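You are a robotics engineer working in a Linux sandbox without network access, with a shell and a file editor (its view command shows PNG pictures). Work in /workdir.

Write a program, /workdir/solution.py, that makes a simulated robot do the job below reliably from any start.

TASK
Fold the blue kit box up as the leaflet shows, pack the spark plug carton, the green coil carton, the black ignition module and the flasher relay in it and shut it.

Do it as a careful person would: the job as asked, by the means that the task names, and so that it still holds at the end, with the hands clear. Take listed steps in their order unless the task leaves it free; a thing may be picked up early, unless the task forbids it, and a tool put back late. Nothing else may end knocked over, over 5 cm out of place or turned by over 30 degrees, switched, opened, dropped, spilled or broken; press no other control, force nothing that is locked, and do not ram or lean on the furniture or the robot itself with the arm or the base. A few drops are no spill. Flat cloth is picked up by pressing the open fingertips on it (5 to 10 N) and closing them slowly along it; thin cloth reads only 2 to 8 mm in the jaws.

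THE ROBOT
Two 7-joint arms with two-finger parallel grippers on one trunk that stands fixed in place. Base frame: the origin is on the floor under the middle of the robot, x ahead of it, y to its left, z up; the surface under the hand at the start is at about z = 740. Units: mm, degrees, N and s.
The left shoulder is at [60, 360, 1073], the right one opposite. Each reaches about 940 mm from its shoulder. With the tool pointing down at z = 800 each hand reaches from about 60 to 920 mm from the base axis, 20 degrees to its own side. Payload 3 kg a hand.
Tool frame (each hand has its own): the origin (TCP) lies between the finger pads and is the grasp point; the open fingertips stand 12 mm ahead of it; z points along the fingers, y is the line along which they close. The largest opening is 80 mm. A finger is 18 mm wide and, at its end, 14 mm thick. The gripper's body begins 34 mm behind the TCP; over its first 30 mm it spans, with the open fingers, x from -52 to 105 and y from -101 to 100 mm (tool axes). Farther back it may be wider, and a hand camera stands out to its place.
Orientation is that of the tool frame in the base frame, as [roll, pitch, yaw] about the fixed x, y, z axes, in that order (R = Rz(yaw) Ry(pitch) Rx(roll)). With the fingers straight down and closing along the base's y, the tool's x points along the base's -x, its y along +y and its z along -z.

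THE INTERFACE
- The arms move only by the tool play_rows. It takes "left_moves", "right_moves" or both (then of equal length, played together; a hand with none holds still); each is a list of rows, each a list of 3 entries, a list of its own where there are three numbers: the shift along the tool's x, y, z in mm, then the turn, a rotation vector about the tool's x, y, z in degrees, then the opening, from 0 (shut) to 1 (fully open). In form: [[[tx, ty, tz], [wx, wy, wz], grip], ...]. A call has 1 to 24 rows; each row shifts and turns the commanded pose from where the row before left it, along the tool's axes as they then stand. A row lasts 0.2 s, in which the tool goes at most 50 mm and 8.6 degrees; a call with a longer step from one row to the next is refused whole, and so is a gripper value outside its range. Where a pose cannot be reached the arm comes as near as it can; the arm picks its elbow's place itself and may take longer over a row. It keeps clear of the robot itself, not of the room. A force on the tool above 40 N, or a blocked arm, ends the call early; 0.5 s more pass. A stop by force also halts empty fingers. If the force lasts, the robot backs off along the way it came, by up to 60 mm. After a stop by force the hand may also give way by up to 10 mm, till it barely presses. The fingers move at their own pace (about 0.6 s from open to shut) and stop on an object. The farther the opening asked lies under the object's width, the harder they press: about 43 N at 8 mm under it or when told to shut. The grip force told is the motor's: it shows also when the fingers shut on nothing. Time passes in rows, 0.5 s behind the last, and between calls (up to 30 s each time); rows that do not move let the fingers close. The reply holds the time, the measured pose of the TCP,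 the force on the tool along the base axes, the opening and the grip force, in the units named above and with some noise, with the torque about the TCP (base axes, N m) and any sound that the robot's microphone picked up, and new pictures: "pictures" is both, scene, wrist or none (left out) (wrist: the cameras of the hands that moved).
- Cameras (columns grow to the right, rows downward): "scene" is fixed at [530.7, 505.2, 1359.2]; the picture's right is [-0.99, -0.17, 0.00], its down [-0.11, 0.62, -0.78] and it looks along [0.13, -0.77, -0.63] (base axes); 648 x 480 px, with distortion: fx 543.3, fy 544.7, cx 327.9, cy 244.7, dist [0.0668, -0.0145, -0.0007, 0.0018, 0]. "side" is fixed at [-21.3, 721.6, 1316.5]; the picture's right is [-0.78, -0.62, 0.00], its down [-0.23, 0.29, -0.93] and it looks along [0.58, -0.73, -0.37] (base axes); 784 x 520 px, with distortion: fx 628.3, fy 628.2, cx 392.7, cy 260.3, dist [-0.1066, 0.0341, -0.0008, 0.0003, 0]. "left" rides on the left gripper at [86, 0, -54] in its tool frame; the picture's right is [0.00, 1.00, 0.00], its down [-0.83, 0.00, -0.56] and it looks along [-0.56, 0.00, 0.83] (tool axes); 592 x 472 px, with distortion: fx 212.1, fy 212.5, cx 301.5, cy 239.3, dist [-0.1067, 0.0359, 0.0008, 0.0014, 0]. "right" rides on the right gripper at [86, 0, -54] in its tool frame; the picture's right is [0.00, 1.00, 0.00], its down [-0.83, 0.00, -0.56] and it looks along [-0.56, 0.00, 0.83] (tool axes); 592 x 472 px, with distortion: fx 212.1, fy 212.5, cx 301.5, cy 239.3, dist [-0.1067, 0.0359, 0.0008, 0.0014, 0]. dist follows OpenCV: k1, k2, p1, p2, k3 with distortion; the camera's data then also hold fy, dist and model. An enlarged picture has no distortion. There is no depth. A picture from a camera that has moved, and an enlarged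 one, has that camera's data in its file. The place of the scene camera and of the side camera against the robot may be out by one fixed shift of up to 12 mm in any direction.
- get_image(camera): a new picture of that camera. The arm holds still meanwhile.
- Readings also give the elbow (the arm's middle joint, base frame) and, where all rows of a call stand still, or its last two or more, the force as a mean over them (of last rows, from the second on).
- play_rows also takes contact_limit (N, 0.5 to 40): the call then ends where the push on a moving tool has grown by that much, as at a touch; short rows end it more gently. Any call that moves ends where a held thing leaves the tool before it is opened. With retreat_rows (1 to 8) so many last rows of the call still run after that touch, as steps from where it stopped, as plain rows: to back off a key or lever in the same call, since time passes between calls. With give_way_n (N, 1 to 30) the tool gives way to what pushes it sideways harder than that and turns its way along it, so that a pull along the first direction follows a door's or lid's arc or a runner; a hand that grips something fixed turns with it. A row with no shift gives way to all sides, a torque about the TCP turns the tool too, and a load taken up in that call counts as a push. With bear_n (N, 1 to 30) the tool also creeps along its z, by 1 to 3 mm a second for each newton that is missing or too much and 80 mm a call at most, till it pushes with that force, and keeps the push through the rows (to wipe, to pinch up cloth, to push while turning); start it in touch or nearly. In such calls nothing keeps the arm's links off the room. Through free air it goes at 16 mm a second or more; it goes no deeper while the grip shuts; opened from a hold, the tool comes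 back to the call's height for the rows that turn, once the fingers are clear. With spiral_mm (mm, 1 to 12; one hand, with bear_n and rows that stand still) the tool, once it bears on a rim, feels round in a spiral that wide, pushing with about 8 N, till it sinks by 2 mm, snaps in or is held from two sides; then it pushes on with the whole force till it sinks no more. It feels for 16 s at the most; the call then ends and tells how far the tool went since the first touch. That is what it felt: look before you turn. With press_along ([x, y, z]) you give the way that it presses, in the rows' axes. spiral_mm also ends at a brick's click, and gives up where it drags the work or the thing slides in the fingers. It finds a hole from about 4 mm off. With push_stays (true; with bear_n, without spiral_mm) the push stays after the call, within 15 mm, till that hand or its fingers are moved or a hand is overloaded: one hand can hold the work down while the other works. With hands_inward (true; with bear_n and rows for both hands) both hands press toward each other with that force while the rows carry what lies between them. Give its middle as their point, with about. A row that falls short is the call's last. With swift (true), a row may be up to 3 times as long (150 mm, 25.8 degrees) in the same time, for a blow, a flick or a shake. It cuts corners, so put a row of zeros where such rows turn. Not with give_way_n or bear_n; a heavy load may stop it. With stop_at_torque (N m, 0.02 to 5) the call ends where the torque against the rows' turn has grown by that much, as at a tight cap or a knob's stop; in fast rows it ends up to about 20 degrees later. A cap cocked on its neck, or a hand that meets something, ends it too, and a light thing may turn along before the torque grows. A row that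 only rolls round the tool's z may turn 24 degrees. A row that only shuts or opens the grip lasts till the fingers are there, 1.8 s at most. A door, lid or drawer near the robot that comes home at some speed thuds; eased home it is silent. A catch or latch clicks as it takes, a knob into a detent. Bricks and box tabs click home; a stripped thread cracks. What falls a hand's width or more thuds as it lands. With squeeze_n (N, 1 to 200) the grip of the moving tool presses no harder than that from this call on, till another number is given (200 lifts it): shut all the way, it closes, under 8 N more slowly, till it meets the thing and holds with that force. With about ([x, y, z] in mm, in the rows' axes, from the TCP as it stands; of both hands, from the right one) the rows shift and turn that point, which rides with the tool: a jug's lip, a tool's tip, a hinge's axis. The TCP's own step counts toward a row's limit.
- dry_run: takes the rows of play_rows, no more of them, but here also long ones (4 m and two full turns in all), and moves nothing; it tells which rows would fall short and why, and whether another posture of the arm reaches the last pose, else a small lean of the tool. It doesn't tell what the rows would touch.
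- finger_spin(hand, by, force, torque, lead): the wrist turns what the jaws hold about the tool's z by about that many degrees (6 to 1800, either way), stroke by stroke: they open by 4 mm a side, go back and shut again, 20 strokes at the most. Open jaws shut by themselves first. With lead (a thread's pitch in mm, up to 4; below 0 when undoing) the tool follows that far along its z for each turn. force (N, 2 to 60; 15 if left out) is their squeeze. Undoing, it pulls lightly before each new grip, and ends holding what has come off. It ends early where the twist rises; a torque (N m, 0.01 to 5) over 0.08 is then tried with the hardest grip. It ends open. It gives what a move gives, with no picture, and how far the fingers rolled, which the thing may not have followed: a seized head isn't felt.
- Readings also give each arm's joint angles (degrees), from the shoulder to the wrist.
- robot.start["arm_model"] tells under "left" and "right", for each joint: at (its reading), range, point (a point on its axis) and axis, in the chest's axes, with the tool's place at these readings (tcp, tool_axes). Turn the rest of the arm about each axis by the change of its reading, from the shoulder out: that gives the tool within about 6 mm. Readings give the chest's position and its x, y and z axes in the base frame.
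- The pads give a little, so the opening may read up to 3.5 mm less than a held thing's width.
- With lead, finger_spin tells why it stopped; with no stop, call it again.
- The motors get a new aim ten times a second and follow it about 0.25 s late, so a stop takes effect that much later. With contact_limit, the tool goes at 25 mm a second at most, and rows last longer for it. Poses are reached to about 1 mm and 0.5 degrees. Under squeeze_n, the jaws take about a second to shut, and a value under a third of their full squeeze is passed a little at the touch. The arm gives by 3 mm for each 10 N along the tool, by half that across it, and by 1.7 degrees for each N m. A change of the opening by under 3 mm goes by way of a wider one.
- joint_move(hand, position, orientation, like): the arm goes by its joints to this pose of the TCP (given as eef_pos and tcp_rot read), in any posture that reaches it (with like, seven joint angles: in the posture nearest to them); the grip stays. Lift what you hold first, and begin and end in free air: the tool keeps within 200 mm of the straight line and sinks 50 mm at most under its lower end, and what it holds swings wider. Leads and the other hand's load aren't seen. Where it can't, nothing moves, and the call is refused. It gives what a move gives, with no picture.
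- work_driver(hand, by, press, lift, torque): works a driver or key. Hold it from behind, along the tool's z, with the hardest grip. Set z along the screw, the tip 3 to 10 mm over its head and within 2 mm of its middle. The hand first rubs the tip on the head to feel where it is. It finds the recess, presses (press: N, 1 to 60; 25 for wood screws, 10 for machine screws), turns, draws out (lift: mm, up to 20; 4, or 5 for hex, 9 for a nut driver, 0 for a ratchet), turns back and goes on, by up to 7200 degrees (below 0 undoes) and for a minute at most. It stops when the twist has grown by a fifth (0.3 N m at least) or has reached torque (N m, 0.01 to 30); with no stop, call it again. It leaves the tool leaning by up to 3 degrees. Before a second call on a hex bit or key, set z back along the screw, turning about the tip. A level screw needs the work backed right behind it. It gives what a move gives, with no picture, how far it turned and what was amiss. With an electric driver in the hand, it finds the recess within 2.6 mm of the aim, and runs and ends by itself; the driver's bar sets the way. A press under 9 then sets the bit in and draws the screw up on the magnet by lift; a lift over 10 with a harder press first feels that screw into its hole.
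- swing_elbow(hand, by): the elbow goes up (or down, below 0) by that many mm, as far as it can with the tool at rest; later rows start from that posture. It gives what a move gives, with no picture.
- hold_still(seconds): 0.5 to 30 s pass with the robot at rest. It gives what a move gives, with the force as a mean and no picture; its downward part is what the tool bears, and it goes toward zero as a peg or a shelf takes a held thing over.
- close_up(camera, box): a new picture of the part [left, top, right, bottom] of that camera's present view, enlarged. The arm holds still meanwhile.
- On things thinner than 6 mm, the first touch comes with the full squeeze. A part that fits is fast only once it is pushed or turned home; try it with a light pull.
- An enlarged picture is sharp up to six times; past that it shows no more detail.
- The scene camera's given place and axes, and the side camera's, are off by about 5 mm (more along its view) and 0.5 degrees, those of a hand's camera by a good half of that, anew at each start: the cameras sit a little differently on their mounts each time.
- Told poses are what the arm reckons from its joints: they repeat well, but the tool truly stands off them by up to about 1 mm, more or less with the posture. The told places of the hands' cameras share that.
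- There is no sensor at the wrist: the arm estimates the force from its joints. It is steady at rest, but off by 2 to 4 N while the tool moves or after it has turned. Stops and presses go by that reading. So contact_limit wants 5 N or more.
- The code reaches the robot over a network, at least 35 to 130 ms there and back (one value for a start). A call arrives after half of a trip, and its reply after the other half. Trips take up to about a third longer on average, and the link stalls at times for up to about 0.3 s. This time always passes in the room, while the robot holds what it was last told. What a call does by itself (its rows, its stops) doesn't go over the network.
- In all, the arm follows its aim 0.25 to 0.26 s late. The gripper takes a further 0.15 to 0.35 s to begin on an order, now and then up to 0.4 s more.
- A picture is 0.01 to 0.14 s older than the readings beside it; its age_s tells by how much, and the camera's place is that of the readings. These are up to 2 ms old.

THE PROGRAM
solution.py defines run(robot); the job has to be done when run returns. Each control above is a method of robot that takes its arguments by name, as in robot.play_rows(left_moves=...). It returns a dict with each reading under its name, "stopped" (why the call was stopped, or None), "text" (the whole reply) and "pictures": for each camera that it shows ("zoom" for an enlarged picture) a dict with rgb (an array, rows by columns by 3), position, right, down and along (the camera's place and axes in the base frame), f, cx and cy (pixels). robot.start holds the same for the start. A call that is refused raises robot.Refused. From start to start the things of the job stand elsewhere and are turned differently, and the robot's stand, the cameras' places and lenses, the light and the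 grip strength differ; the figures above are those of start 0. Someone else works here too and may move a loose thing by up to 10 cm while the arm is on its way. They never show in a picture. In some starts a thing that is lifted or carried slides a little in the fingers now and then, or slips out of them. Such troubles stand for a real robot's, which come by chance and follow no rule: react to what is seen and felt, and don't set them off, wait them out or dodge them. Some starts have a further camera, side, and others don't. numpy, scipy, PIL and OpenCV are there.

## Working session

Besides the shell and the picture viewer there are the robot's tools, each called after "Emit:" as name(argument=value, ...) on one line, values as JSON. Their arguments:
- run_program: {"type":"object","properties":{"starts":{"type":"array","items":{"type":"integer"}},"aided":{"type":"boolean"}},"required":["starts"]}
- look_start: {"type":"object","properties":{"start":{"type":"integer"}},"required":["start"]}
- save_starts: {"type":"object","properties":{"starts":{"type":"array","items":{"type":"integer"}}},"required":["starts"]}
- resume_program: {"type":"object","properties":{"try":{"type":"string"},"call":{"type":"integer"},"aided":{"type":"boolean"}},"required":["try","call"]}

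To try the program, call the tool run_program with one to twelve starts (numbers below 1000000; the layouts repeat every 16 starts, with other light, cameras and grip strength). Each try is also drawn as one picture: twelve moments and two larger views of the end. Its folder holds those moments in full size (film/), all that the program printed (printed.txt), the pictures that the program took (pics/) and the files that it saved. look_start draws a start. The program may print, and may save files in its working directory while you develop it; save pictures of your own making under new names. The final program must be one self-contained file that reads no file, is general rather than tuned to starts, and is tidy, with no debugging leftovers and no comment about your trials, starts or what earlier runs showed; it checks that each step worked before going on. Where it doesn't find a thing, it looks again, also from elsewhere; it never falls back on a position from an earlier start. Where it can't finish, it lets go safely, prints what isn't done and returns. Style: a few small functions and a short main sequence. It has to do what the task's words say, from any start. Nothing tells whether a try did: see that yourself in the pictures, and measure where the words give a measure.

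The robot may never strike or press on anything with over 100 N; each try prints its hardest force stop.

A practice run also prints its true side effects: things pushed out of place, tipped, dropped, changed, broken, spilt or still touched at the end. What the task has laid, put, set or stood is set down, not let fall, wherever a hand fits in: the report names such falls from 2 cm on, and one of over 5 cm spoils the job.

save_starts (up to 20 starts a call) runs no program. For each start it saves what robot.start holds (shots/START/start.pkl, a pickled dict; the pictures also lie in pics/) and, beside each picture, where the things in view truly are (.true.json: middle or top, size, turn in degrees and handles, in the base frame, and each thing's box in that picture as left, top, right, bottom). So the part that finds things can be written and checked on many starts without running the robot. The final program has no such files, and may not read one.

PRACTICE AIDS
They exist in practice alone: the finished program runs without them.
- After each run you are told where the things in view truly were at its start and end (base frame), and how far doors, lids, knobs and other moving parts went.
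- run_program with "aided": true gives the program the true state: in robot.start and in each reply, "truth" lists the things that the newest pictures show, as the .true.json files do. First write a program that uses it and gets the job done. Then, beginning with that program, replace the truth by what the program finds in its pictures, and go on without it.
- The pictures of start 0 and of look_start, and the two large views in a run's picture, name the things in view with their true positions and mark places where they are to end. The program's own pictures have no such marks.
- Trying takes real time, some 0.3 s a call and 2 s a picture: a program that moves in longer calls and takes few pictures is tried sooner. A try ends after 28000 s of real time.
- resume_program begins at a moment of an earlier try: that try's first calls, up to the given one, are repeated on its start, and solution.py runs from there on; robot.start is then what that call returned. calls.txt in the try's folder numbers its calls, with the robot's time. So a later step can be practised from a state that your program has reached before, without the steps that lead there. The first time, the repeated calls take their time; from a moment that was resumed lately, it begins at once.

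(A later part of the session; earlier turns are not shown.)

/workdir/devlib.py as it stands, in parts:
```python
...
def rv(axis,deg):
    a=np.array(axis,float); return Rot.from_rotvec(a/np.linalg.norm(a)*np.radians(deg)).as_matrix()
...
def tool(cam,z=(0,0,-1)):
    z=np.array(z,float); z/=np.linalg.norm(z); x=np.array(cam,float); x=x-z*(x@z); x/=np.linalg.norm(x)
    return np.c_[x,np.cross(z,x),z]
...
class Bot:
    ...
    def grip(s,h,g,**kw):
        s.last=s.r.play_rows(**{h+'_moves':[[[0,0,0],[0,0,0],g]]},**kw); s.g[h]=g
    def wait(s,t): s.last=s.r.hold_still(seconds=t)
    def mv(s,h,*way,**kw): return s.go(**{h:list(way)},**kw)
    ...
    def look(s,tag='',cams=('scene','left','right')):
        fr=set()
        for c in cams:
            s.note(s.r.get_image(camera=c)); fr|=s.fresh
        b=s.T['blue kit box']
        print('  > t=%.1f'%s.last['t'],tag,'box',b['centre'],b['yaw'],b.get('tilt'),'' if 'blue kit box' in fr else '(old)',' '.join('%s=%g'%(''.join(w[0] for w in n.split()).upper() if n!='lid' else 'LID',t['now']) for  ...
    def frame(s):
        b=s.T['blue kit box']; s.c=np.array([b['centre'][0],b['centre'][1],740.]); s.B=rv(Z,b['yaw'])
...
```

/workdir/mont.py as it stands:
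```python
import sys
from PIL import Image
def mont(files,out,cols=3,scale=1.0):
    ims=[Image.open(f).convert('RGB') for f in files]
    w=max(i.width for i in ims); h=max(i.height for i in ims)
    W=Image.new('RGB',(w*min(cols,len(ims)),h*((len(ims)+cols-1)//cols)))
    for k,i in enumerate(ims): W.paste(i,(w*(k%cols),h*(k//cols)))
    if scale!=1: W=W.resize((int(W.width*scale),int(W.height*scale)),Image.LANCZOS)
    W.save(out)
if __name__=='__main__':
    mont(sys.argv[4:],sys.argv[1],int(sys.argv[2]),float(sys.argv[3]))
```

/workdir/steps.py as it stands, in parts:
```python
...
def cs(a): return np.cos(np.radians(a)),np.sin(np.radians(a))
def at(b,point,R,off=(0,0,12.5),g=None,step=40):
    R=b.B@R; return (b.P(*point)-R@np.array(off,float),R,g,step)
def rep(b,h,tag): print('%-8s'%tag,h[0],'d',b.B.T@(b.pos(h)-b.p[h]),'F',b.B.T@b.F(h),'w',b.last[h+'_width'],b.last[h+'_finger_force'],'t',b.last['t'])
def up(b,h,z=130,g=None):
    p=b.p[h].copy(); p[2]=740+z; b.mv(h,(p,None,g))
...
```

```bash
cd /workdir && ./lg; tail -4 $(ls -d runs/*|tail -1)/calls.txt; d=$(ls -d runs/*|tail -1); python3 mont.py pics/a.png 4 0.7 $(ls $d/pics/*left.png | tail -12)
```

```text
/workdir/runs/041_start8
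  > t=480.4  box [602.0, -111.0, 741.0] 179.0 0  FW=90.5 IW=90.2 LBE=90.1 LLW=93.2 LS=89.2 LID=6.1 LF=101.4 RBE=91.7 RLW=91.1 RS=89.2 WT=89
edge     r d [-0.2  1.9  0.1] F [0.7 2.7 0.1] w 0.0 22.3 t 483.9
A        r d [-0.2  1.   1.4] F [1.5 4.6 2.1] w 0.0 22.1 t 485.9
  > t=485.9 A box [603.0, -110.0, 741.0] 179.0 0  FW=90.5 IW=90.2 LBE=90.1 LLW=93.2 LS=89.2 LID=30 LF=101.4 RBE=91.7 RLW=91.1 RS=89.2 WT=89
A        r d [ 0.3 -1.2  0.2] F [ 2.6 -0.4  0.6] w 0.0 22.2 t 489.0
  > t=489.0 A box [603.0, -110.0, 741.0] 179.0 0  BW=9.6 FW=90.5 IW=90.2 LLW=93.2 LS=89.2 LID=65.5 LF=101.4 RBE=91.7 RLW=91.1 RS=89.2 WT=89
A        r d [ 0.2 -0.5  0.3] F [3.3 0.2 1.4] w 0.0 22.1 t 490.6
  > t=490.6 A box [603.0, -110.0, 741.0] 179.0 0  BW=15.4 FW=90.5 IW=90.2 LLW=93.2 LS=89.2 LID=78.8 LF=101.4 RBE=91.7 RLW=91.1 RS=89.2 WT=89
C        r d [ 0.2 -0.1  0.7] F [3.3 3.1 2.5] w 0.0 22.1 t 492.3
  > t=492.3 C box [603.0, -110.0, 741.0] 179.0 0  FW=90.5 IW=90.2 LBE=118.3 LLW=94.1 LS=89.2 LID=86.9 LF=101.4 RBE=122.5 RLW=93 RS=89.2 WT=89
C        r d [ 0.3 -0.9  0.4] F [2.6 1.  2.3] w 0.0 22.0 t 494.0
  > t=494.0 C box [603.0, -110.0, 741.0] 179.0 0  FW=90.5 IW=90.2 LBE=128.6 LLW=114.9 LS=89.2 LID=86.7 LF=101.4 RBE=138.1 RLW=109.5 RS=89.2 WT=89
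  > t=495.9 L off box [603.0, -110.0, 741.0] 179.0 0  BW=37.2 FW=89.5 IW=90.2 LBE=128.6 LLW=115 LID=86.8 LF=101.4 RBE=138.3 RLW=109.5 RS=89.2 WT=89
D        r d [ 0.1 -0.9  0.1] F [3.5 1.2 1.2] w 0.0 22.6 t 498.2
  > t=498.2 D box [603.0, -109.0, 741.0] 179.0 0  FW=89.5 LBE=132.9 LLW=128.2 LS=89.2 LID=98.3 LF=101.4 RBE=159.5 RLW=105.8 RS=89.2 WT=89
D        r d [ 0.2 -0.7  0.5] F [3.4 0.7 3.5] w 0.0 22.2 t 499.9
  > t=499.9 D box [603.0, -109.0, 741.0] 179.0 0  FW=89.5 LBE=136.1 LLW=135.1 LS=89.2 LID=107.5 LF=101.4 RBE=165.5 RLW=104.1 RS=89.2 WT=89
D        r d [ 1.  -0.5  0.1] F [2.6 0.7 2.3] w 0.0 22.7 t 501.5
  > t=501.5 D box [603.0, -109.0, 741.0] 179.0 0  BW=37.8 FW=89.5 IW=90.2 LBE=136.5 LLW=151 LS=89.2 LID=116.4 LF=101.4 RBE=171 RLW=101.3 RS=89.2 WT=89
D        r d [-0.8 -0.1 12. ] F [10.3  4.8 25.3] w 0.0 22.1 t 503.0
  > t=503.0 D box [604.0, -108.0, 741.0] 179.0 0  BW=40.8 FW=89.5 IW=90.2 LLW=155.6 LS=89.2 LID=116.4 LF=102.4 RBE=172 RLW=101 RS=89.2 WT=89
   STOP ['right'] stopped in row 3 (right hand): the force on the tool passed its limit 
SHORT
349 503.0 s get_image
350 503.1 s get_image
351 503.1 s get_image
352 504.2 s play_rows
```

View /workdir/pics/a.png

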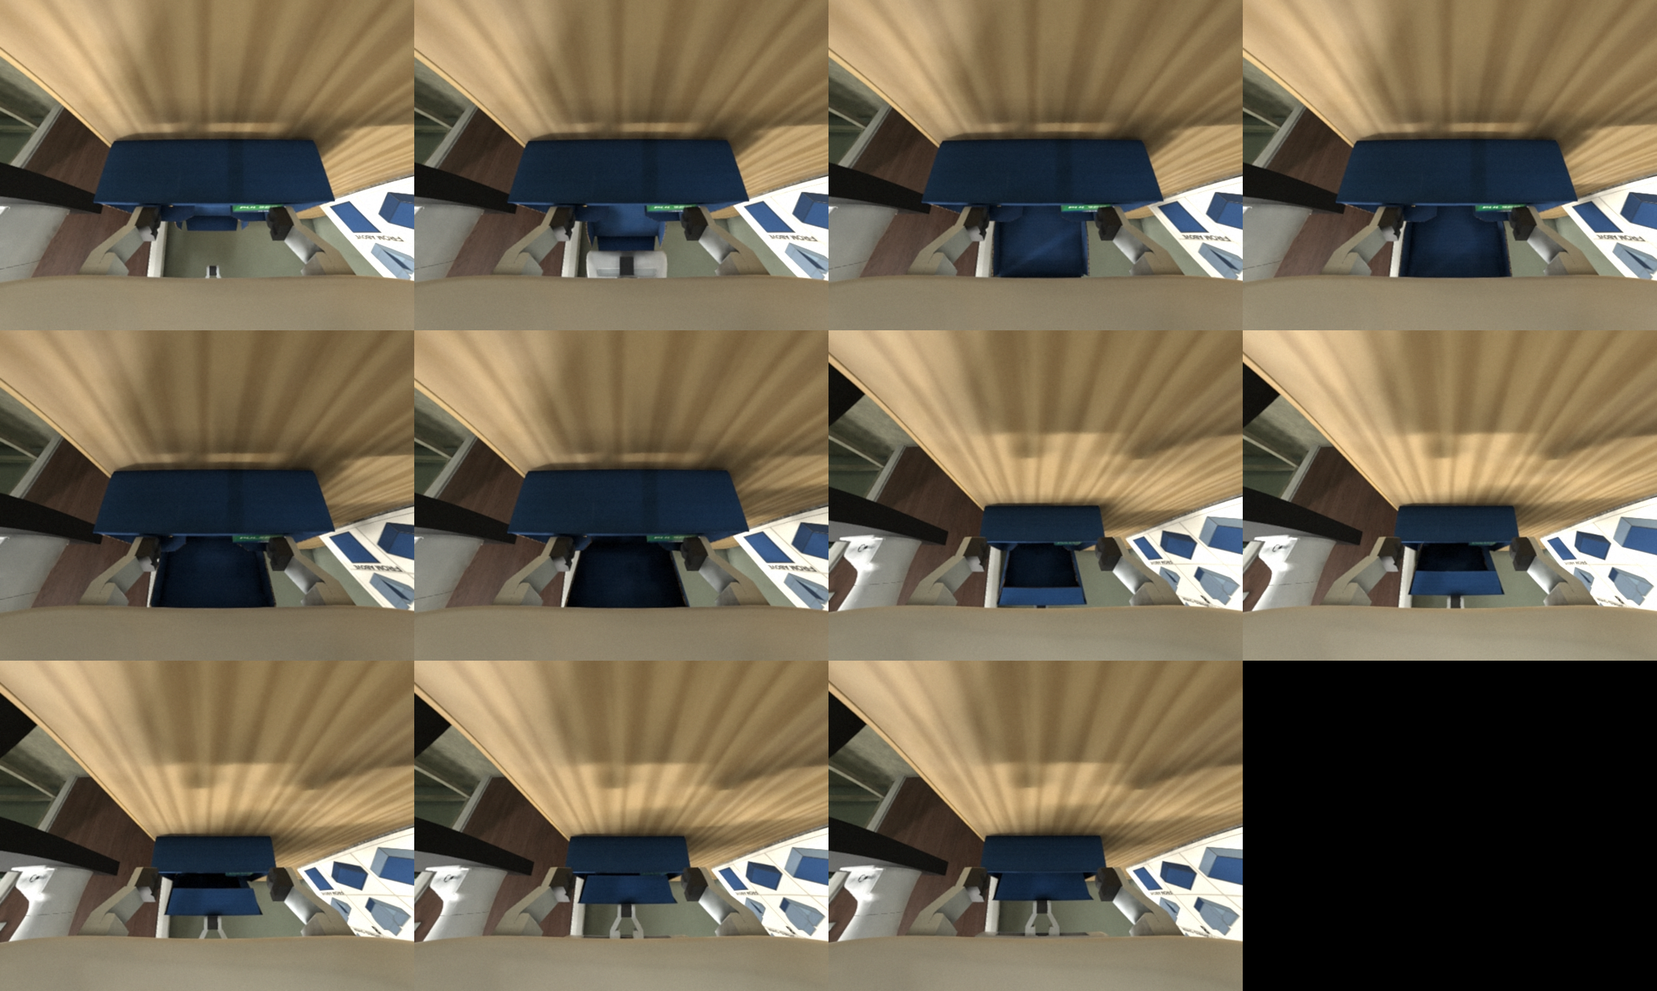

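```bash
cd /workdir && grep -n "470.1" runs/039_start8/calls.txt
cat > exp.py <<'E'
def main(b):
    b.look(); b.frame(); h=Rr
    hinge=np.array((0,74.5,0.75)); out=Y; R0=tool(Y)
    def Q(a,g,dz=0,step=10): return at(b,hinge+rv(X,a)@([0,194.5,0]+rv(X,12-.55*a)@[0,0,30+dz]),rv(X,12+.45*a)@tool(X),(0,0,0),g,step)
    b.mv(h,Q(0,.4,50,40),Q(0,.4)); b.grip(h,0,squeeze_n=20); rep(b,h,'pinch')
    for a0 in (0,20,40):
        b.mv(h,*[Q(a0+a,0) for a in (5,10,15,20)]); rep(b,h,'swing'); b.look('swing',('scene','left'))
    b.wait(3); b.mv(h,*[Q(a,0) for a in (50,40,30)]); b.grip(h,.7); b.mv(h,Q(30,.7,50)); b.look('set')
    def P(u,z,step=40): return at(b,hinge+u*out+z*Z,R0,[-9,0,12.5],0,step)
    def K(t,f,r): return 52.5*np.array(cs(t))+r*np.array(cs(t+f))
    R=rv(X,30)@tool(-Y)
    b.mv(h,P(203,170),P(203,65))
    for seg in (((24,0,16),(30,0,16),(35,2,16),(40,4,18)),((50,6,22),(60,6,25)),((70,8,28),(80,8,28))):
        b.mv(h,*[P(*(K(t,f,142)-[1,d]),10) for t,f,d in seg]); rep(b,h,'A'); b.look('A',('scene','left','right'))
    for t,f in ((90,10),(90,30)): b.mv(h,P(*K(t,f,115),8)); rep(b,h,'C'); b.look('C',('scene','left','right'))
    up(b,L,82); b.mv(L,at(b,(0,-170,70),R)); b.look('L off')
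    for t,f in ((90,45),(90,60),(90,70),(90,78),(90,84),(90,90)):
        b.mv(h,P(*K(t,f,115),6)); rep(b,h,'D'); b.look('D')
    b.wait(15); b.look('held'); b.mv(h,P(-115,120,6)); b.look('free'); b.wait(10); b.look('later')
E
./mk
```

```text
302:302 470.1 s play_rows
303:303 470.1 s get_image
```

Emit:
resume_program(try="039_start8", call=302, aided=true)

```text
start 8: the program ran to its end; ended at 548 s after 83 calls; force stops 0; side effects: none; picture: runs/042_start8/film.png
truly, at the start (base frame, mm): blue kit box middle [692.0, -93.0, 741.0], turned 177.0 degrees; spark plug carton middle [876.0, -511.0, 752.0], turned -179.0 degrees; blue kit box inside top [692.0, -94.0, 742.0], turned 177.0 degrees; green coil carton middle [658.0, -501.0, 762.0], turned -29.0 degrees; black ignition module middle [590.0, 140.0, 751.0], turned 46.0 degrees; flasher relay middle [751.0, 150.0, 760.0], turned 35.0 degrees; blue kit box right front ear middle [586.0, 14.0, 741.0], turned to -0.0 degrees (shut 90.0, open 0.0); blue kit box right side middle [581.0, -87.0, 741.0], turned to -0.0 degrees (shut 90.0, open 0.0); blue kit box wall top middle [699.0, 36.0, 741.0], turned to -0.0 degrees (shut 90.0, open 0.0); blue kit box inner wall middle [700.0, 64.0, 741.0], turned to -0.0 degrees (shut 90.0, open 0.0); blue kit box front wall middle [697.0, 8.0, 741.0], turned to -0.0 degrees (shut 90.0, open 0.0); blue kit box right lid wing middle [580.0, -289.0, 741.0], turned to 0.0 degrees (shut 90.0, open 0.0); blue kit box right back ear middle [576.0, -187.0, 741.0], turned to 0.0 degrees (shut 90.0, open 0.0); blue kit box lid flap middle [678.0, -383.0, 741.0], turned to 0.0 degrees (shut 90.0, open 0.0); blue kit box lid middle [683.0, -290.0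, 741.0], turned to 0.0 degrees (shut 90.0, open 0.0); blue kit box back wall middle [687.0, -193.0, 741.0], turned to -0.0 degrees (shut 90.0, open 0.0)
truly, at the end (base frame, mm): blue kit box middle [603.0, -111.0, 741.0], turned 179.0 degrees; spark plug carton middle [603.0, -153.0, 754.0], turned 179.0 degrees; blue kit box inside top [603.0, -113.0, 742.0], turned 179.0 degrees; green coil carton middle [650.0, -97.0, 764.0], turned -1.0 degrees; black ignition module middle [599.0, -95.0, 753.0], turned -91.0 degrees; flasher relay middle [553.0, -96.0, 762.0], turned 124.0 degrees; blue kit box wall top middle [604.0, -39.0, 793.0], turned to 89.0 degrees (shut 90.0, open 0.0); blue kit box inner wall middle [604.0, -42.0, 767.0], turned to 90.2 degrees (shut 90.0, open 0.0); blue kit box front wall middle [604.0, -37.0, 767.0], turned to 89.5 degrees (shut 90.0, open 0.0); blue kit box right front ear middle [547.0, -38.0, 767.0], turned to 89.6 degrees (shut 90.0, open 0.0); blue kit box left front ear middle [661.0, -40.0, 767.0], turned to 89.6 degrees (shut 90.0, open 0.0); blue kit box right side middle [517.0, -110.0, 767.0], turned to 89.2 degrees (shut 90.0, open 0.0); blue kit box left side middle [689.0, -113.0, 767.0], turned to 89.2 degrees (shut 90.0, open 0.0); blue kit box right back ear middle [543.0, -182.0, 767.0], turned to 91.7 degrees (shut 90.0, open 0.0); blue kit box left back ear middle [660.0, -185.0, 767.0], turned to 90.1 degrees (shut 90.0, open 0.0); blue kit box back wall middle [601.0, -211.0, 749.0], turned to 17.7 degrees (shut 90.0, open 0.0)
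truly, parts that move: blue kit box right front ear turns from 90 (shut) to 0 (open) degrees: -0 at the start, -0 to 89.6 on the way, 89.6 at the end; blue kit box right side turns from 90 (shut) to 0 (open) degrees: -0 at the start, -0 to 89.2 on the way, 89.2 at the end; blue kit box wall top turns from 90 (shut) to 0 (open) degrees: -0 at the start, -0 to 89 on the way, 89 at the end; blue kit box inner wall turns from 90 (shut) to 0 (open) degrees: -0 at the start, -0 to 90.2 on the way, 90.2 at the end; blue kit box front wall turns from 90 (shut) to 0 (open) degrees: -0 at the start, -0 to 90.2 on the way, 89.5 at the end; blue kit box right lid wing turns from 90 (shut) to 0 (open) degrees: 0 at the start, 0 to 91.2 on the way, 91.1 at the end; blue kit box right back ear turns from 90 (shut) to 0 (open) degrees: 0 at the start, 0 to 91.7 on the way, 91.7 at the end; blue kit box lid flap turns from 90 (shut) to 0 (open) degrees: 0 at the start, 0 to 104.8 on the way, 102.3 at the end
```

```bash
cd /workdir && ./lg; tail -4 $(ls -d runs/*|tail -1)/calls.txt; d=$(ls -d runs/*|tail -1); python3 mont.py pics/a.png 4 0.7 $(ls $d/pics/*left.png | tail -12)
```

```text
/workdir/runs/042_start8
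  > t=470.1  box [602.0, -111.0, 741.0] 179.0 0  FW=90.1 IW=90.2 LLW=93.2 LS=89.2 LF=102 RBE=91.7 RLW=91.2 RS=89.2 WT=89
pinch    r d [ 0.3 -0.4  0.1] F [-1.1  1.2  1.3] w 1.8 19.8 t 476.3
swing    r d [ 0.  -0.3 -0.5] F [-2.6 -0.  -0.6] w 1.8 19.6 t 478.5
  > t=478.5 swing box [602.0, -111.0, 741.0] 179.0 0  FW=90 IW=90.2 LLW=93.2 LS=89.2 LID=9.2 LF=88.7 RBE=91.7 RLW=91.1 RS=89.2 WT=89
swing    r d [ 0.1 -0.8  0. ] F [-1.4 -0.1 -1.8] w 1.8 19.4 t 480.7
  > t=480.7 swing box [602.0, -111.0, 741.0] 179.0 0  FW=89.8 IW=90.2 LLW=93.2 LS=89.2 LID=11.6 LF=77 RBE=91.7 RLW=91.1 RS=89.2 WT=89
swing    r d [ 0.2 -0.2 -0.5] F [-2.1 -0.  -0.3] w 1.8 19.7 t 483.0
  > t=483.0 swing box [602.0, -112.0, 741.0] 179.0 0  FW=89.5 IW=90.2 LLW=93.2 LS=89.2 LID=11.6 LF=65.5 RBE=91.7 RLW=91.1 RS=89.2 WT=89
  > t=492.7 set box [603.0, -111.0, 741.0] 179.0 0  BW=16.1 FW=89.5 IW=90.2 LBE=90.1 LLW=93.2 LS=89.2 LID=-1.2 LF=85.3 RBE=91.7 RLW=91.1 RS=89.2 WT=89
A        r d [ 0.2 -0.1 -0.9] F [ 2.8 -0.8  0.3] w 0.0 8.3 t 499.3
  > t=499.3 A box [603.0, -111.0, 741.0] 179.0 0  BW=17.7 FW=89.6 IW=90.2 LBE=90.1 LLW=93.2 LS=89.2 LID=-0.8 LF=103.1 RBE=91.7 RLW=91.1 RS=89.2 WT=89
A        r d [-0.2 -0.3 -0.2] F [ 2.3 -0.3  0.6] w 0.0 7.6 t 501.6
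  > t=501.6 A box [603.0, -112.0, 741.0] 179.0 0  BW=17.7 FW=89.5 IW=90.2 LBE=90.1 LFE=89.6 LLW=93.2 LS=89.2 LID=-0.8 LF=102.3 RBE=91.7 RFE=89.6 RLW=91.1 RS=89.2 WT=89
A        r d [ 0.2 -0.2 -0.6] F [ 3.1 -1.   0.6] w 0.0 7.4 t 503.9
  > t=503.9 A box [603.0, -112.0, 741.0] 179.0 0  BW=17.7 FW=89.5 IW=90.2 LBE=90.1 LFE=89.6 LS=89.2 RBE=91.7 RFE=89.6 RS=89.2 WT=89
C        r d [ 0.  -0.8 -1.4] F [ 3.3 -0.4  0.9] w 0.0 8.4 t 505.7
  > t=505.7 C box [603.0, -112.0, 741.0] 179.0 0  BW=17.7 FW=89.5 IW=90.2 LBE=90.1 LFE=89.6 LS=89.2 RBE=91.7 RFE=89.6 RS=89.2 WT=89
C        r d [ 0.2 -0.2 -0.8] F [ 3.2 -0.3  1.1] w 0.0 8.4 t 507.4
  > t=507.4 C box [603.0, -112.0, 741.0] 179.0 0  BW=17.7 FW=89.5 IW=90.2 LBE=90.1 LFE=89.6 LS=89.2 RBE=91.7 RFE=89.6 RS=89.2 WT=89
  > t=509.4 L off box [603.0, -111.0, 741.0] 179.0 0  BW=17.7 FW=89.5 IW=90.2 LBE=90.1 LFE=89.6 LS=89.2 RBE=91.7 RFE=89.6 RS=89.2 WT=89
D        r d [ 0.4 -0.8  0.2] F [ 3.4 -1.1  1.2] w 0.0 8.0 t 511.2
  > t=511.2 D box [603.0, -111.0, 741.0] 179.0 0  BW=17.7 FW=89.5 IW=90.2 LBE=90.1 LFE=89.6 LS=89.2 RBE=91.7 RFE=89.6 RS=89.2 WT=89
D        r d [-0.  -0.3 -0.5] F [4.2 0.1 1.1] w 0.0 7.9 t 513.1
  > t=513.1 D box [603.0, -111.0, 741.0] 179.0 0  BW=17.7 FW=89.5 IW=90.2 LBE=90.1 LFE=89.6 LS=89.2 RBE=91.7 RFE=89.6 RS=89.2 WT=89
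D        r d [ 0.1 -0.4 -0.5] F [ 3.5 -0.4  1.2] w 0.0 7.3 t 514.6
  > t=514.6 D box [603.0, -111.0, 741.0] 179.0 0  BW=17.7 FW=89.5 IW=90.2 LBE=90.1 LFE=89.6 LS=89.2 RBE=91.7 RFE=89.6 RS=89.2 WT=89
D        r d [-0.1 -0.9  0. ] F [ 3.6 -0.8  0.8] w 0.0 7.7 t 515.9
  > t=515.9 D box [603.0, -111.0, 741.0] 179.0 0  BW=17.7 FW=89.5 IW=90.2 LBE=90.1 LFE=89.6 LS=89.2 RBE=91.7 RFE=89.6 RS=89.2 WT=89
D        r d [-0.2 -0.3  0.1] F [ 2.9 -0.9  1.6] w 0.0 8.1 t 517.1
  > t=517.1 D box [603.0, -111.0, 741.0] 179.0 0  BW=17.7 FW=89.5 IW=90.2 LBE=90.1 LFE=89.6 LS=89.2 RBE=91.7 RFE=89.6 RS=89.2 WT=89
D        r d [-0.1 -0.  -0.1] F [ 2.2 -1.4  1.4] w 0.0 7.7 t 518.6
  > t=518.6 D box [603.0, -111.0, 741.0] 179.0 0  BW=17.7 FW=89.5 IW=90.2 LBE=90.1 LFE=89.6 LS=89.2 RBE=91.7 RFE=89.6 RS=89.2 WT=89
  > t=534.4 held box [603.0, -111.0, 741.0] 179.0 0  BW=17.7 FW=89.5 IW=90.2 LBE=90.1 LFE=89.6 LS=89.2 RBE=91.7 RFE=89.6 RS=89.2 WT=89
  > t=537.5 free box [603.0, -111.0, 741.0] 179.0 0  BW=17.7 FW=89.5 IW=90.2 LBE=90.1 LFE=89.6 LS=89.2 RBE=91.7 RFE=89.6 RS=89.2 WT=89
  > t=548.2 later box [603.0, -111.0, 741.0] 179.0 0  BW=17.7 FW=89.5 IW=90.2 LBE=90.1 LFE=89.6 LS=89.2 RBE=91.7 RFE=89.6 RS=89.2 WT=89
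382 548.2 s hold_still
383 548.2 s get_image
384 548.3 s get_image
385 548.3 s get_image
```

```bash
cd /workdir && grep -n " 492.[67]" runs/042_start8/calls.txt; cp exp.py exp_lid1.py; cat > exp.py <<'E'
def main(b):
    b.look(); b.frame(); h=Rr
    hinge=np.array((0,74.5,0.75)); out=Y; R0=tool(Y)
    def P(u,z,step=40): return at(b,hinge+u*out+z*Z,R0,[-9,0,12.5],0,step)
    def K(t,f,r): return 52.5*np.array(cs(t))+r*np.array(cs(t+f))
    R=rv(X,30)@tool(-Y)
    b.mv(h,P(203,170),P(203,36),squeeze_n=200)
    for seg in (((16,0,18),(23,0,18),(30,0,18),(35,2,18),(40,4,20)),((50,6,22),(60,6,25)),((70,8,28),(80,8,28))):
        b.mv(h,*[P(*(K(t,f,142)-[1.5,d]),10) for t,f,d in seg]); rep(b,h,'A'); b.look('A',('scene','left','right'))
    for t,f in ((90,10),(90,30)): b.mv(h,P(*K(t,f,115),8)); rep(b,h,'C'); b.look('C',('scene','left','right'))
    up(b,L,82); b.mv(L,at(b,(0,-170,70),R)); b.look('L off')
    for t,f in ((90,45),(90,60),(90,70),(90,78),(90,84),(90,90)):
        b.mv(h,P(*K(t,f,115),6)); rep(b,h,'D'); b.look('D')
    b.wait(15); b.look('held'); b.mv(h,P(-115,120,6)); b.look('free'); b.wait(10); b.look('later')
E
./mk
```

```text
320:320 492.7 s play_rows
321:321 492.7 s get_image
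```

Emit:
resume_program(try="042_start8", call=320, aided=true)

```text
start 8: the program ran to its end; ended at 519 s after 46 calls; force stops 1, the hardest at 48 N; side effects: kit box lid is still touched; picture: runs/043_start8/film.png
truly, at the start (base frame, mm): blue kit box middle [692.0, -93.0, 741.0], turned 177.0 degrees; spark plug carton middle [876.0, -511.0, 752.0], turned -179.0 degrees; blue kit box inside top [692.0, -94.0, 742.0], turned 177.0 degrees; green coil carton middle [658.0, -501.0, 762.0], turned -29.0 degrees; black ignition module middle [590.0, 140.0, 751.0], turned 46.0 degrees; flasher relay middle [751.0, 150.0, 760.0], turned 35.0 degrees; blue kit box right front ear middle [586.0, 14.0, 741.0], turned to -0.0 degrees (shut 90.0, open 0.0); blue kit box right side middle [581.0, -87.0, 741.0], turned to -0.0 degrees (shut 90.0, open 0.0); blue kit box wall top middle [699.0, 36.0, 741.0], turned to -0.0 degrees (shut 90.0, open 0.0); blue kit box inner wall middle [700.0, 64.0, 741.0], turned to -0.0 degrees (shut 90.0, open 0.0); blue kit box front wall middle [697.0, 8.0, 741.0], turned to -0.0 degrees (shut 90.0, open 0.0); blue kit box right lid wing middle [580.0, -289.0, 741.0], turned to 0.0 degrees (shut 90.0, open 0.0); blue kit box right back ear middle [576.0, -187.0, 741.0], turned to 0.0 degrees (shut 90.0, open 0.0); blue kit box lid flap middle [678.0, -383.0, 741.0], turned to 0.0 degrees (shut 90.0, open 0.0); blue kit box lid middle [683.0, -290.0, 741.0], turned to 0.0 degrees (shut 90.0, open 0.0); blue kit box back wall middle [687.0, -193.0, 741.0], turned to -0.0 degrees (shut 90.0, open 0.0)
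truly, at the end (base frame, mm): blue kit box middle [606.0, -107.0, 741.0], turned 179.0 degrees; spark plug carton middle [606.0, -149.0, 754.0], turned 179.0 degrees; green coil carton middle [653.0, -92.0, 764.0], turned -1.0 degrees; black ignition module middle [601.0, -91.0, 753.0], turned -91.0 degrees; flasher relay middle [555.0, -92.0, 762.0], turned 124.0 degrees; blue kit box lid middle [606.0, -114.0, 815.0], turned to 71.4 degrees (shut 90.0, open 0.0); blue kit box lid flap middle [607.0, -42.0, 816.0], turned to 95.8 degrees (shut 90.0, open 0.0); blue kit box wall top middle [607.0, -35.0, 793.0], turned to 95.9 degrees (shut 90.0, open 0.0); blue kit box front wall middle [607.0, -32.0, 767.0], turned to 89.5 degrees (shut 90.0, open 0.0); blue kit box left lid wing middle [687.0, -106.0, 797.0], turned to 93.2 degrees (shut 90.0, open 0.0); blue kit box right lid wing middle [524.0, -102.0, 797.0], turned to 91.1 degrees (shut 90.0, open 0.0); blue kit box left side middle [692.0, -109.0, 767.0], turned to 89.6 degrees (shut 90.0, open 0.0); blue kit box right side middle [520.0, -105.0, 767.0], turned to 89.6 degrees (shut 90.0, open 0.0); blue kit box back wall middle [604.0, -182.0, 767.0], turned to 90.4 degrees (shut 90.0, open 0.0); blue kit box right back ear middle [546.0, -177.0, 767.0], turned to 91.7 degrees (shut 90.0, open 0.0); box leaflet middle [968.0, -101.0, 873.0], turned -89.0 degrees
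truly, parts that move: blue kit box right front ear turns from 90 (shut) to 0 (open) degrees: -0 at the start, -0 to -0 on the way, -0 at the end; blue kit box right side turns from 90 (shut) to 0 (open) degrees: -0 at the start, -0 to 89.6 on the way, 89.6 at the end; blue kit box wall top turns from 90 (shut) to 0 (open) degrees: -0 at the start, -0 to 95.9 on the way, 95.9 at the end; blue kit box inner wall turns from 90 (shut) to 0 (open) degrees: -0 at the start, -0 to 90.2 on the way, 90.2 at the end; blue kit box front wall turns from 90 (shut) to 0 (open) degrees: -0 at the start, -0 to 90.5 on the way, 89.5 at the end; blue kit box right lid wing turns from 90 (shut) to 0 (open) degrees: 0 at the start, 0 to 91.2 on the way, 91.1 at the end; blue kit box right back ear turns from 90 (shut) to 0 (open) degrees: 0 at the start, 0 to 91.7 on the way, 91.7 at the end; blue kit box lid flap turns from 90 (shut) to 0 (open) degrees: 0 at the start, 0 to 102.2 on the way, 95.8 at the end
```

```bash
cd /workdir && ./lg; tail -4 $(ls -d runs/*|tail -1)/calls.txt; d=$(ls -d runs/*|tail -1); python3 mont.py pics/a.png 4 0.7 $(ls $d/pics/*left.png | tail -12)
```

```text
/workdir/runs/043_start8
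  > t=492.7  box [603.0, -111.0, 741.0] 179.0 0  BW=16.1 FW=89.5 IW=90.2 LBE=90.1 LLW=93.2 LS=89.2 LID=-1.2 LF=85.3 RBE=91.7 RLW=91.1 RS=89.2 WT=89
A        r d [-0.8  2.2  1.5] F [1.6 4.7 5.6] w 0.0 27.9 t 499.9
  > t=499.9 A box [603.0, -111.0, 741.0] 179.0 0  BW=24 FW=90.5 LBE=90.1 LLW=93.2 LS=89.2 LID=23.8 LF=95.7 RBE=91.7 RLW=91.1 RS=89.2 WT=89
A        r d [-0.2  0.6  0.5] F [ 4.6 -0.2  2.2] w 0.0 28.2 t 502.3
  > t=502.3 A box [603.0, -111.0, 741.0] 179.0 0  BW=39.1 FW=90.4 LBE=90.1 LLW=93.2 LS=89.2 LID=33.6 LF=95.6 RBE=91.7 RLW=91.1 RS=89.2 WT=89
A        r d [ 0.3  0.2 -0.3] F [2.1 1.1 1.1] w 0.0 28.1 t 504.7
  > t=504.7 A box [603.0, -111.0, 741.0] 179.0 0  BW=56.3 FW=90.4 LBE=90.1 LLW=93.2 LS=89.2 LID=41.6 LF=95.6 RBE=91.7 RLW=91.1 RS=89.2 WT=89
C        r d [ 0.4  0.4 -0.3] F [2.9 0.1 1.2] w 0.0 27.5 t 506.4
  > t=506.4 C box [603.0, -111.0, 741.0] 179.0 0  BW=67.7 FW=90.4 LBE=90.1 LLW=93.2 LS=89.2 LID=41.3 LF=95.6 RBE=91.7 RLW=91.1 RS=89.2 WT=89
C        r d [0.1 0.3 0.1] F [ 2.3 -0.1  1.7] w 0.0 28.2 t 508.2
  > t=508.2 C box [603.0, -111.0, 741.0] 179.0 0  BW=82 FW=90.5 LBE=90.1 LLW=93.2 LS=89.2 LID=40.9 LF=95.6 RBE=91.7 RLW=91.1 RS=89.2 WT=89
  > t=510.2 L off box [603.0, -111.0, 741.0] 179.0 0  BW=83.5 FW=89.5 LBE=90.1 LLW=93.2 LID=39.2 LF=95.6 RBE=91.7 RLW=91.1 RS=89.2 WT=89.1
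D        r d [-0.  -0.3 -0.1] F [2.8 0.4 1.4] w 0.0 28.0 t 512.1
  > t=512.1 D box [603.0, -111.0, 741.0] 179.0 0  BW=90.5 FW=89.5 LBE=90.1 LLW=93.2 LS=89.2 LID=44.7 LF=95.6 RBE=91.7 RLW=91.1 RS=89.2 WT=89.1
D        r d [0.4 0.1 0.5] F [ 4.2 -0.6  2.5] w 0.0 27.4 t 514.0
  > t=514.0 D box [603.0, -111.0, 741.0] 179.0 0  BW=90.5 FW=89.5 LBE=90.1 LLW=93.2 LS=89.2 LID=59.6 LF=95.6 RBE=91.7 RLW=91.1 RS=89.2 WT=89
D        r d [0.4 0.2 0.4] F [ 3.4 -0.6  1.7] w 0.0 28.3 t 515.5
  > t=515.5 D box [603.0, -111.0, 741.0] 179.0 0  BW=90.5 FW=89.5 LBE=90.1 LLW=93.2 LS=89.2 LID=69.6 LF=95.6 RBE=91.7 RLW=91.1 RS=89.2 WT=89
D        r d [-1.   1.3 12. ] F [ 7.7  6.3 24. ] w 0.0 28.3 t 517.1
  > t=517.1 D box [605.0, -109.0, 741.0] 179.0 0  BW=90.5 FW=89.4 LLW=93.2 LS=89.2 LID=71.2 LF=95.7 RBE=91.7 RLW=91.1 RS=89.2 WT=91.6
   STOP ['right'] stopped in row 3 (right hand): the force on the tool passed its limit 
SHORT
363 517.1 s get_image
364 517.2 s get_image
365 517.3 s get_image
366 518.5 s play_rows
```

View /workdir/pics/a.png

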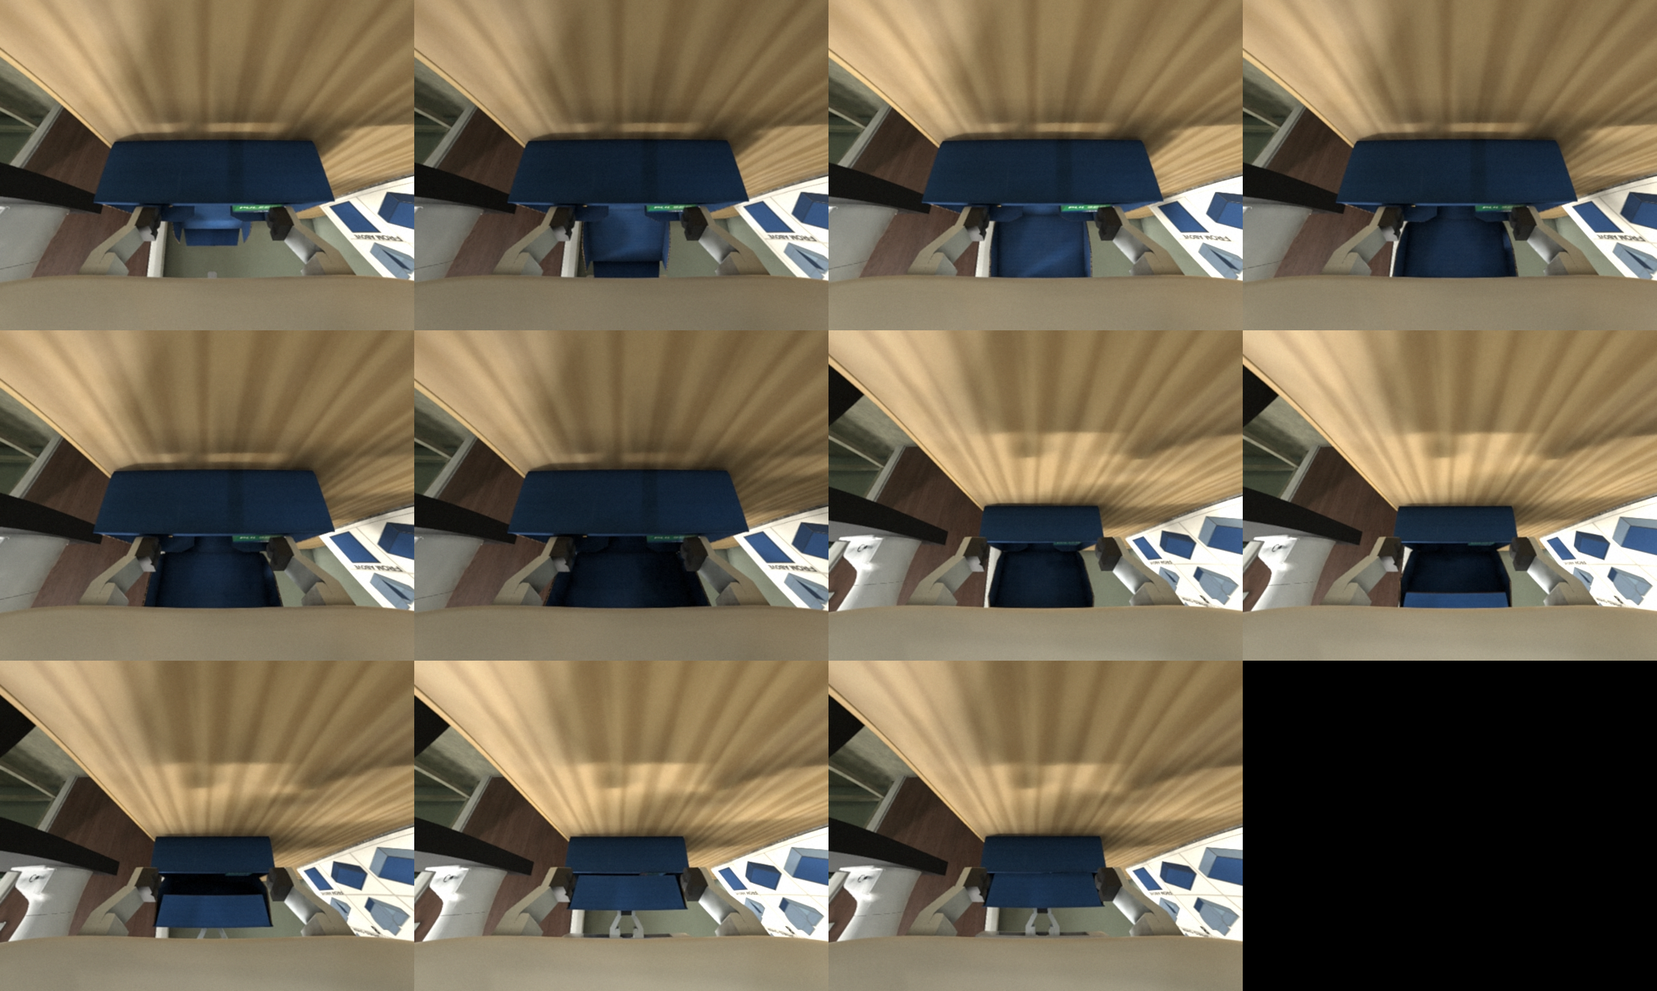

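```bash
cd /workdir && grep -n " 514.0" runs/043_start8/calls.txt; cp exp.py exp_lid2.py; cat > exp.py <<'E'
def main(b):
    b.look(); b.frame(); h=Rr
    hinge=np.array((0,74.5,0.75)); out=Y; R0=tool(Y)
    def P(u,z,step=40): return at(b,hinge+u*out+z*Z,R0,[-9,0,12.5],0,step)
    def K(t,f,r): return 52.5*np.array(cs(t))+r*np.array(cs(t+f))
    R=rv(X,40)@tool(-Y); off=[-9,0,12.5]
    b.mv(h,P(*K(90,68,115),6))
    b.mv(L,at(b,(0,-85,72),R,off),at(b,(0,-57,72),R,off,step=5)); b.look('tuck')
    for t,f in ((90,72),(90,76)):
        b.mv(h,P(*K(t,f,115),3)); rep(b,h,'D'); b.look('D')
    b.mv(L,at(b,(0,-150,75),R,off))
    for t,f in ((90,80),(90,84),(90,87),(90,89),(90,90),(90,91)):
        b.mv(h,P(*K(t,f,115),3)); rep(b,h,'D'); b.look('D')
    b.wait(15); b.look('held'); b.mv(h,P(-115,120,6)); b.look('free'); b.wait(10); b.look('later')
E
./mk
```

```text
354:354 514.0 s play_rows
```

Emit:
resume_program(try="043_start8", call=354, aided=true)

```text
start 8: the program ran to its end; ended at 515 s after 4 calls; force stops 0; side effects: kit box lid is still touched; picture: runs/044_start8/film.png
truly, at the start (base frame, mm): blue kit box middle [692.0, -93.0, 741.0], turned 177.0 degrees; spark plug carton middle [876.0, -511.0, 752.0], turned -179.0 degrees; blue kit box inside top [692.0, -94.0, 742.0], turned 177.0 degrees; green coil carton middle [658.0, -501.0, 762.0], turned -29.0 degrees; black ignition module middle [590.0, 140.0, 751.0], turned 46.0 degrees; flasher relay middle [751.0, 150.0, 760.0], turned 35.0 degrees; blue kit box right front ear middle [586.0, 14.0, 741.0], turned to -0.0 degrees (shut 90.0, open 0.0); blue kit box right side middle [581.0, -87.0, 741.0], turned to -0.0 degrees (shut 90.0, open 0.0); blue kit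 box wall top middle [699.0, 36.0, 741.0], turned to -0.0 degrees (shut 90.0, open 0.0); blue kit box inner wall middle [700.0, 64.0, 741.0], turned to -0.0 degrees (shut 90.0, open 0.0); blue kit box front wall middle [697.0, 8.0, 741.0], turned to -0.0 degrees (shut 90.0, open 0.0); blue kit box right lid wing middle [580.0, -289.0, 741.0], turned to 0.0 degrees (shut 90.0, open 0.0); blue kit box right back ear middle [576.0, -187.0, 741.0], turned to 0.0 degrees (shut 90.0, open 0.0); blue kit box lid flap middle [678.0, -383.0, 741.0], turned to 0.0 degrees (shut 90.0, open 0.0); blue kit box lid middle [683.0, -290.0, 741.0], turned to 0.0 degrees (shut 90.0, open 0.0); blue kit box back wall middle [687.0, -193.0, 741.0], turned to -0.0 degrees (shut 90.0, open 0.0)
truly, at the end (base frame, mm): blue kit box middle [603.0, -111.0, 741.0], turned 179.0 degrees; spark plug carton middle [603.0, -152.0, 754.0], turned 179.0 degrees; green coil carton middle [650.0, -96.0, 764.0], turned -1.0 degrees; black ignition module middle [599.0, -94.0, 753.0], turned -91.0 degrees; flasher relay middle [553.0, -95.0, 762.0], turned 124.0 degrees; blue kit box lid middle [603.0, -119.0, 819.0], turned to 67.7 degrees (shut 90.0, open 0.0); blue kit box lid flap middle [604.0, -47.0, 825.0], turned to 95.6 degrees (shut 90.0, open 0.0); blue kit box wall top middle [605.0, -38.0, 793.0], turned to 89.0 degrees (shut 90.0, open 0.0); blue kit box right lid wing middle [521.0, -106.0, 802.0], turned to 91.1 degrees (shut 90.0, open 0.0); blue kit box left lid wing middle [684.0, -110.0, 802.0], turned to 93.2 degrees (shut 90.0, open 0.0); blue kit box front wall middle [605.0, -36.0, 767.0], turned to 89.5 degrees (shut 90.0, open 0.0); blue kit box right side middle [517.0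, -109.0, 767.0], turned to 89.2 degrees (shut 90.0, open 0.0); blue kit box left side middle [689.0, -113.0, 767.0], turned to 89.2 degrees (shut 90.0, open 0.0); blue kit box back wall middle [601.0, -185.0, 767.0], turned to 90.5 degrees (shut 90.0, open 0.0); blue kit box right back ear middle [543.0, -181.0, 767.0], turned to 91.7 degrees (shut 90.0, open 0.0); blue kit box left back ear middle [660.0, -184.0, 767.0], turned to 90.1 degrees (shut 90.0, open 0.0)
truly, parts that move: blue kit box right front ear turns from 90 (shut) to 0 (open) degrees: -0 at the start, -0 to -0 on the way, -0 at the end; blue kit box right side turns from 90 (shut) to 0 (open) degrees: -0 at the start, -0 to 89.2 on the way, 89.2 at the end; blue kit box wall top turns from 90 (shut) to 0 (open) degrees: -0 at the start, -0 to 89.1 on the way, 89 at the end; blue kit box inner wall turns from 90 (shut) to 0 (open) degrees: -0 at the start, -0 to -0 on the way, -0 at the end; blue kit box front wall turns from 90 (shut) to 0 (open) degrees: -0 at the start, -0 to 90.5 on the way, 89.5 at the end; blue kit box right lid wing turns from 90 (shut) to 0 (open) degrees: 0 at the start, 0 to 91.1 on the way, 91.1 at the end; blue kit box right back ear turns from 90 (shut) to 0 (open) degrees: 0 at the start, 0 to 91.7 on the way, 91.7 at the end; blue kit box lid flap turns from 90 (shut) to 0 (open) degrees: 0 at the start, 0 to 95.7 on the way, 95.6 at the end
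```

```bash
cd /workdir && ./lg; tail -4 $(ls -d runs/*|tail -1)/calls.txt; d=$(ls -d runs/*|tail -1); python3 mont.py pics/a.png 4 0.7 $(ls $d/pics/*left.png | tail -8)
```

```text
/workdir/runs/044_start8
  > t=514.0  box [603.0, -111.0, 741.0] 179.0 0  BW=90.5 FW=89.5 LBE=90.1 LLW=93.2 LS=89.2 LID=59.6 LF=95.6 RBE=91.7 RLW=91.1 RS=89.2 WT=89
   HANDS gap 0.0 row 6 of 8
SHORT
355 514.1 s get_image
356 514.1 s get_image
357 514.2 s get_image
358 515.3 s play_rows
```

View /workdir/pics/a.png

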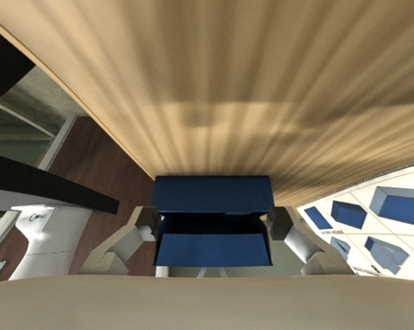

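```bash
cd /workdir && sed -i 's/R0=tool(Y)/R0=rv(X,-20)@tool(Y)/; s/R0,\[-9,0,12.5\],0,step/R0,[9,0,12.5],0,step/; s/P(\*K(90,68,115),6))/P(*(K(90,60,85)+[0,15]),6),P(*(K(90,67,85)+[0,13]),6)); b.look()/; s/P(\*K(t,f,115),3)/P(*(K(t,f,85)+[0,0]),3)/; s/P(-115,120,6)/P(-85,120,6)/' exp.py && python3 - <<'E'
s=open('/workdir/exp.py').read()
s=s.replace("P(*(K(90,60,85)+[0,15]),6),P(*(K(90,67,85)+[0,13]),6)","P(*(K(90,60,85)+[0,3]),6),P(*(K(90,68,85)+[0,1]),6)")
open('/workdir/exp.py','w').write(s)
E
./mk; cat exp.py
```

```text
def main(b):
    b.look(); b.frame(); h=Rr
    hinge=np.array((0,74.5,0.75)); out=Y; R0=rv(X,-20)@tool(Y)
    def P(u,z,step=40): return at(b,hinge+u*out+z*Z,R0,[9,0,12.5],0,step)
    def K(t,f,r): return 52.5*np.array(cs(t))+r*np.array(cs(t+f))
    R=rv(X,40)@tool(-Y); off=[-9,0,12.5]
    b.mv(h,P(*(K(90,60,85)+[0,3]),6),P(*(K(90,68,85)+[0,1]),6)); b.look()
    b.mv(L,at(b,(0,-85,72),R,off),at(b,(0,-57,72),R,off,step=5)); b.look('tuck')
    for t,f in ((90,72),(90,76)):
        b.mv(h,P(*(K(t,f,85)+[0,0]),3)); rep(b,h,'D'); b.look('D')
    b.mv(L,at(b,(0,-150,75),R,off))
    for t,f in ((90,80),(90,84),(90,87),(90,89),(90,90),(90,91)):
        b.mv(h,P(*(K(t,f,85)+[0,0]),3)); rep(b,h,'D'); b.look('D')
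    b.wait(15); b.look('held'); b.mv(h,P(-85,120,6)); b.look('free'); b.wait(10); b.look('later')
```

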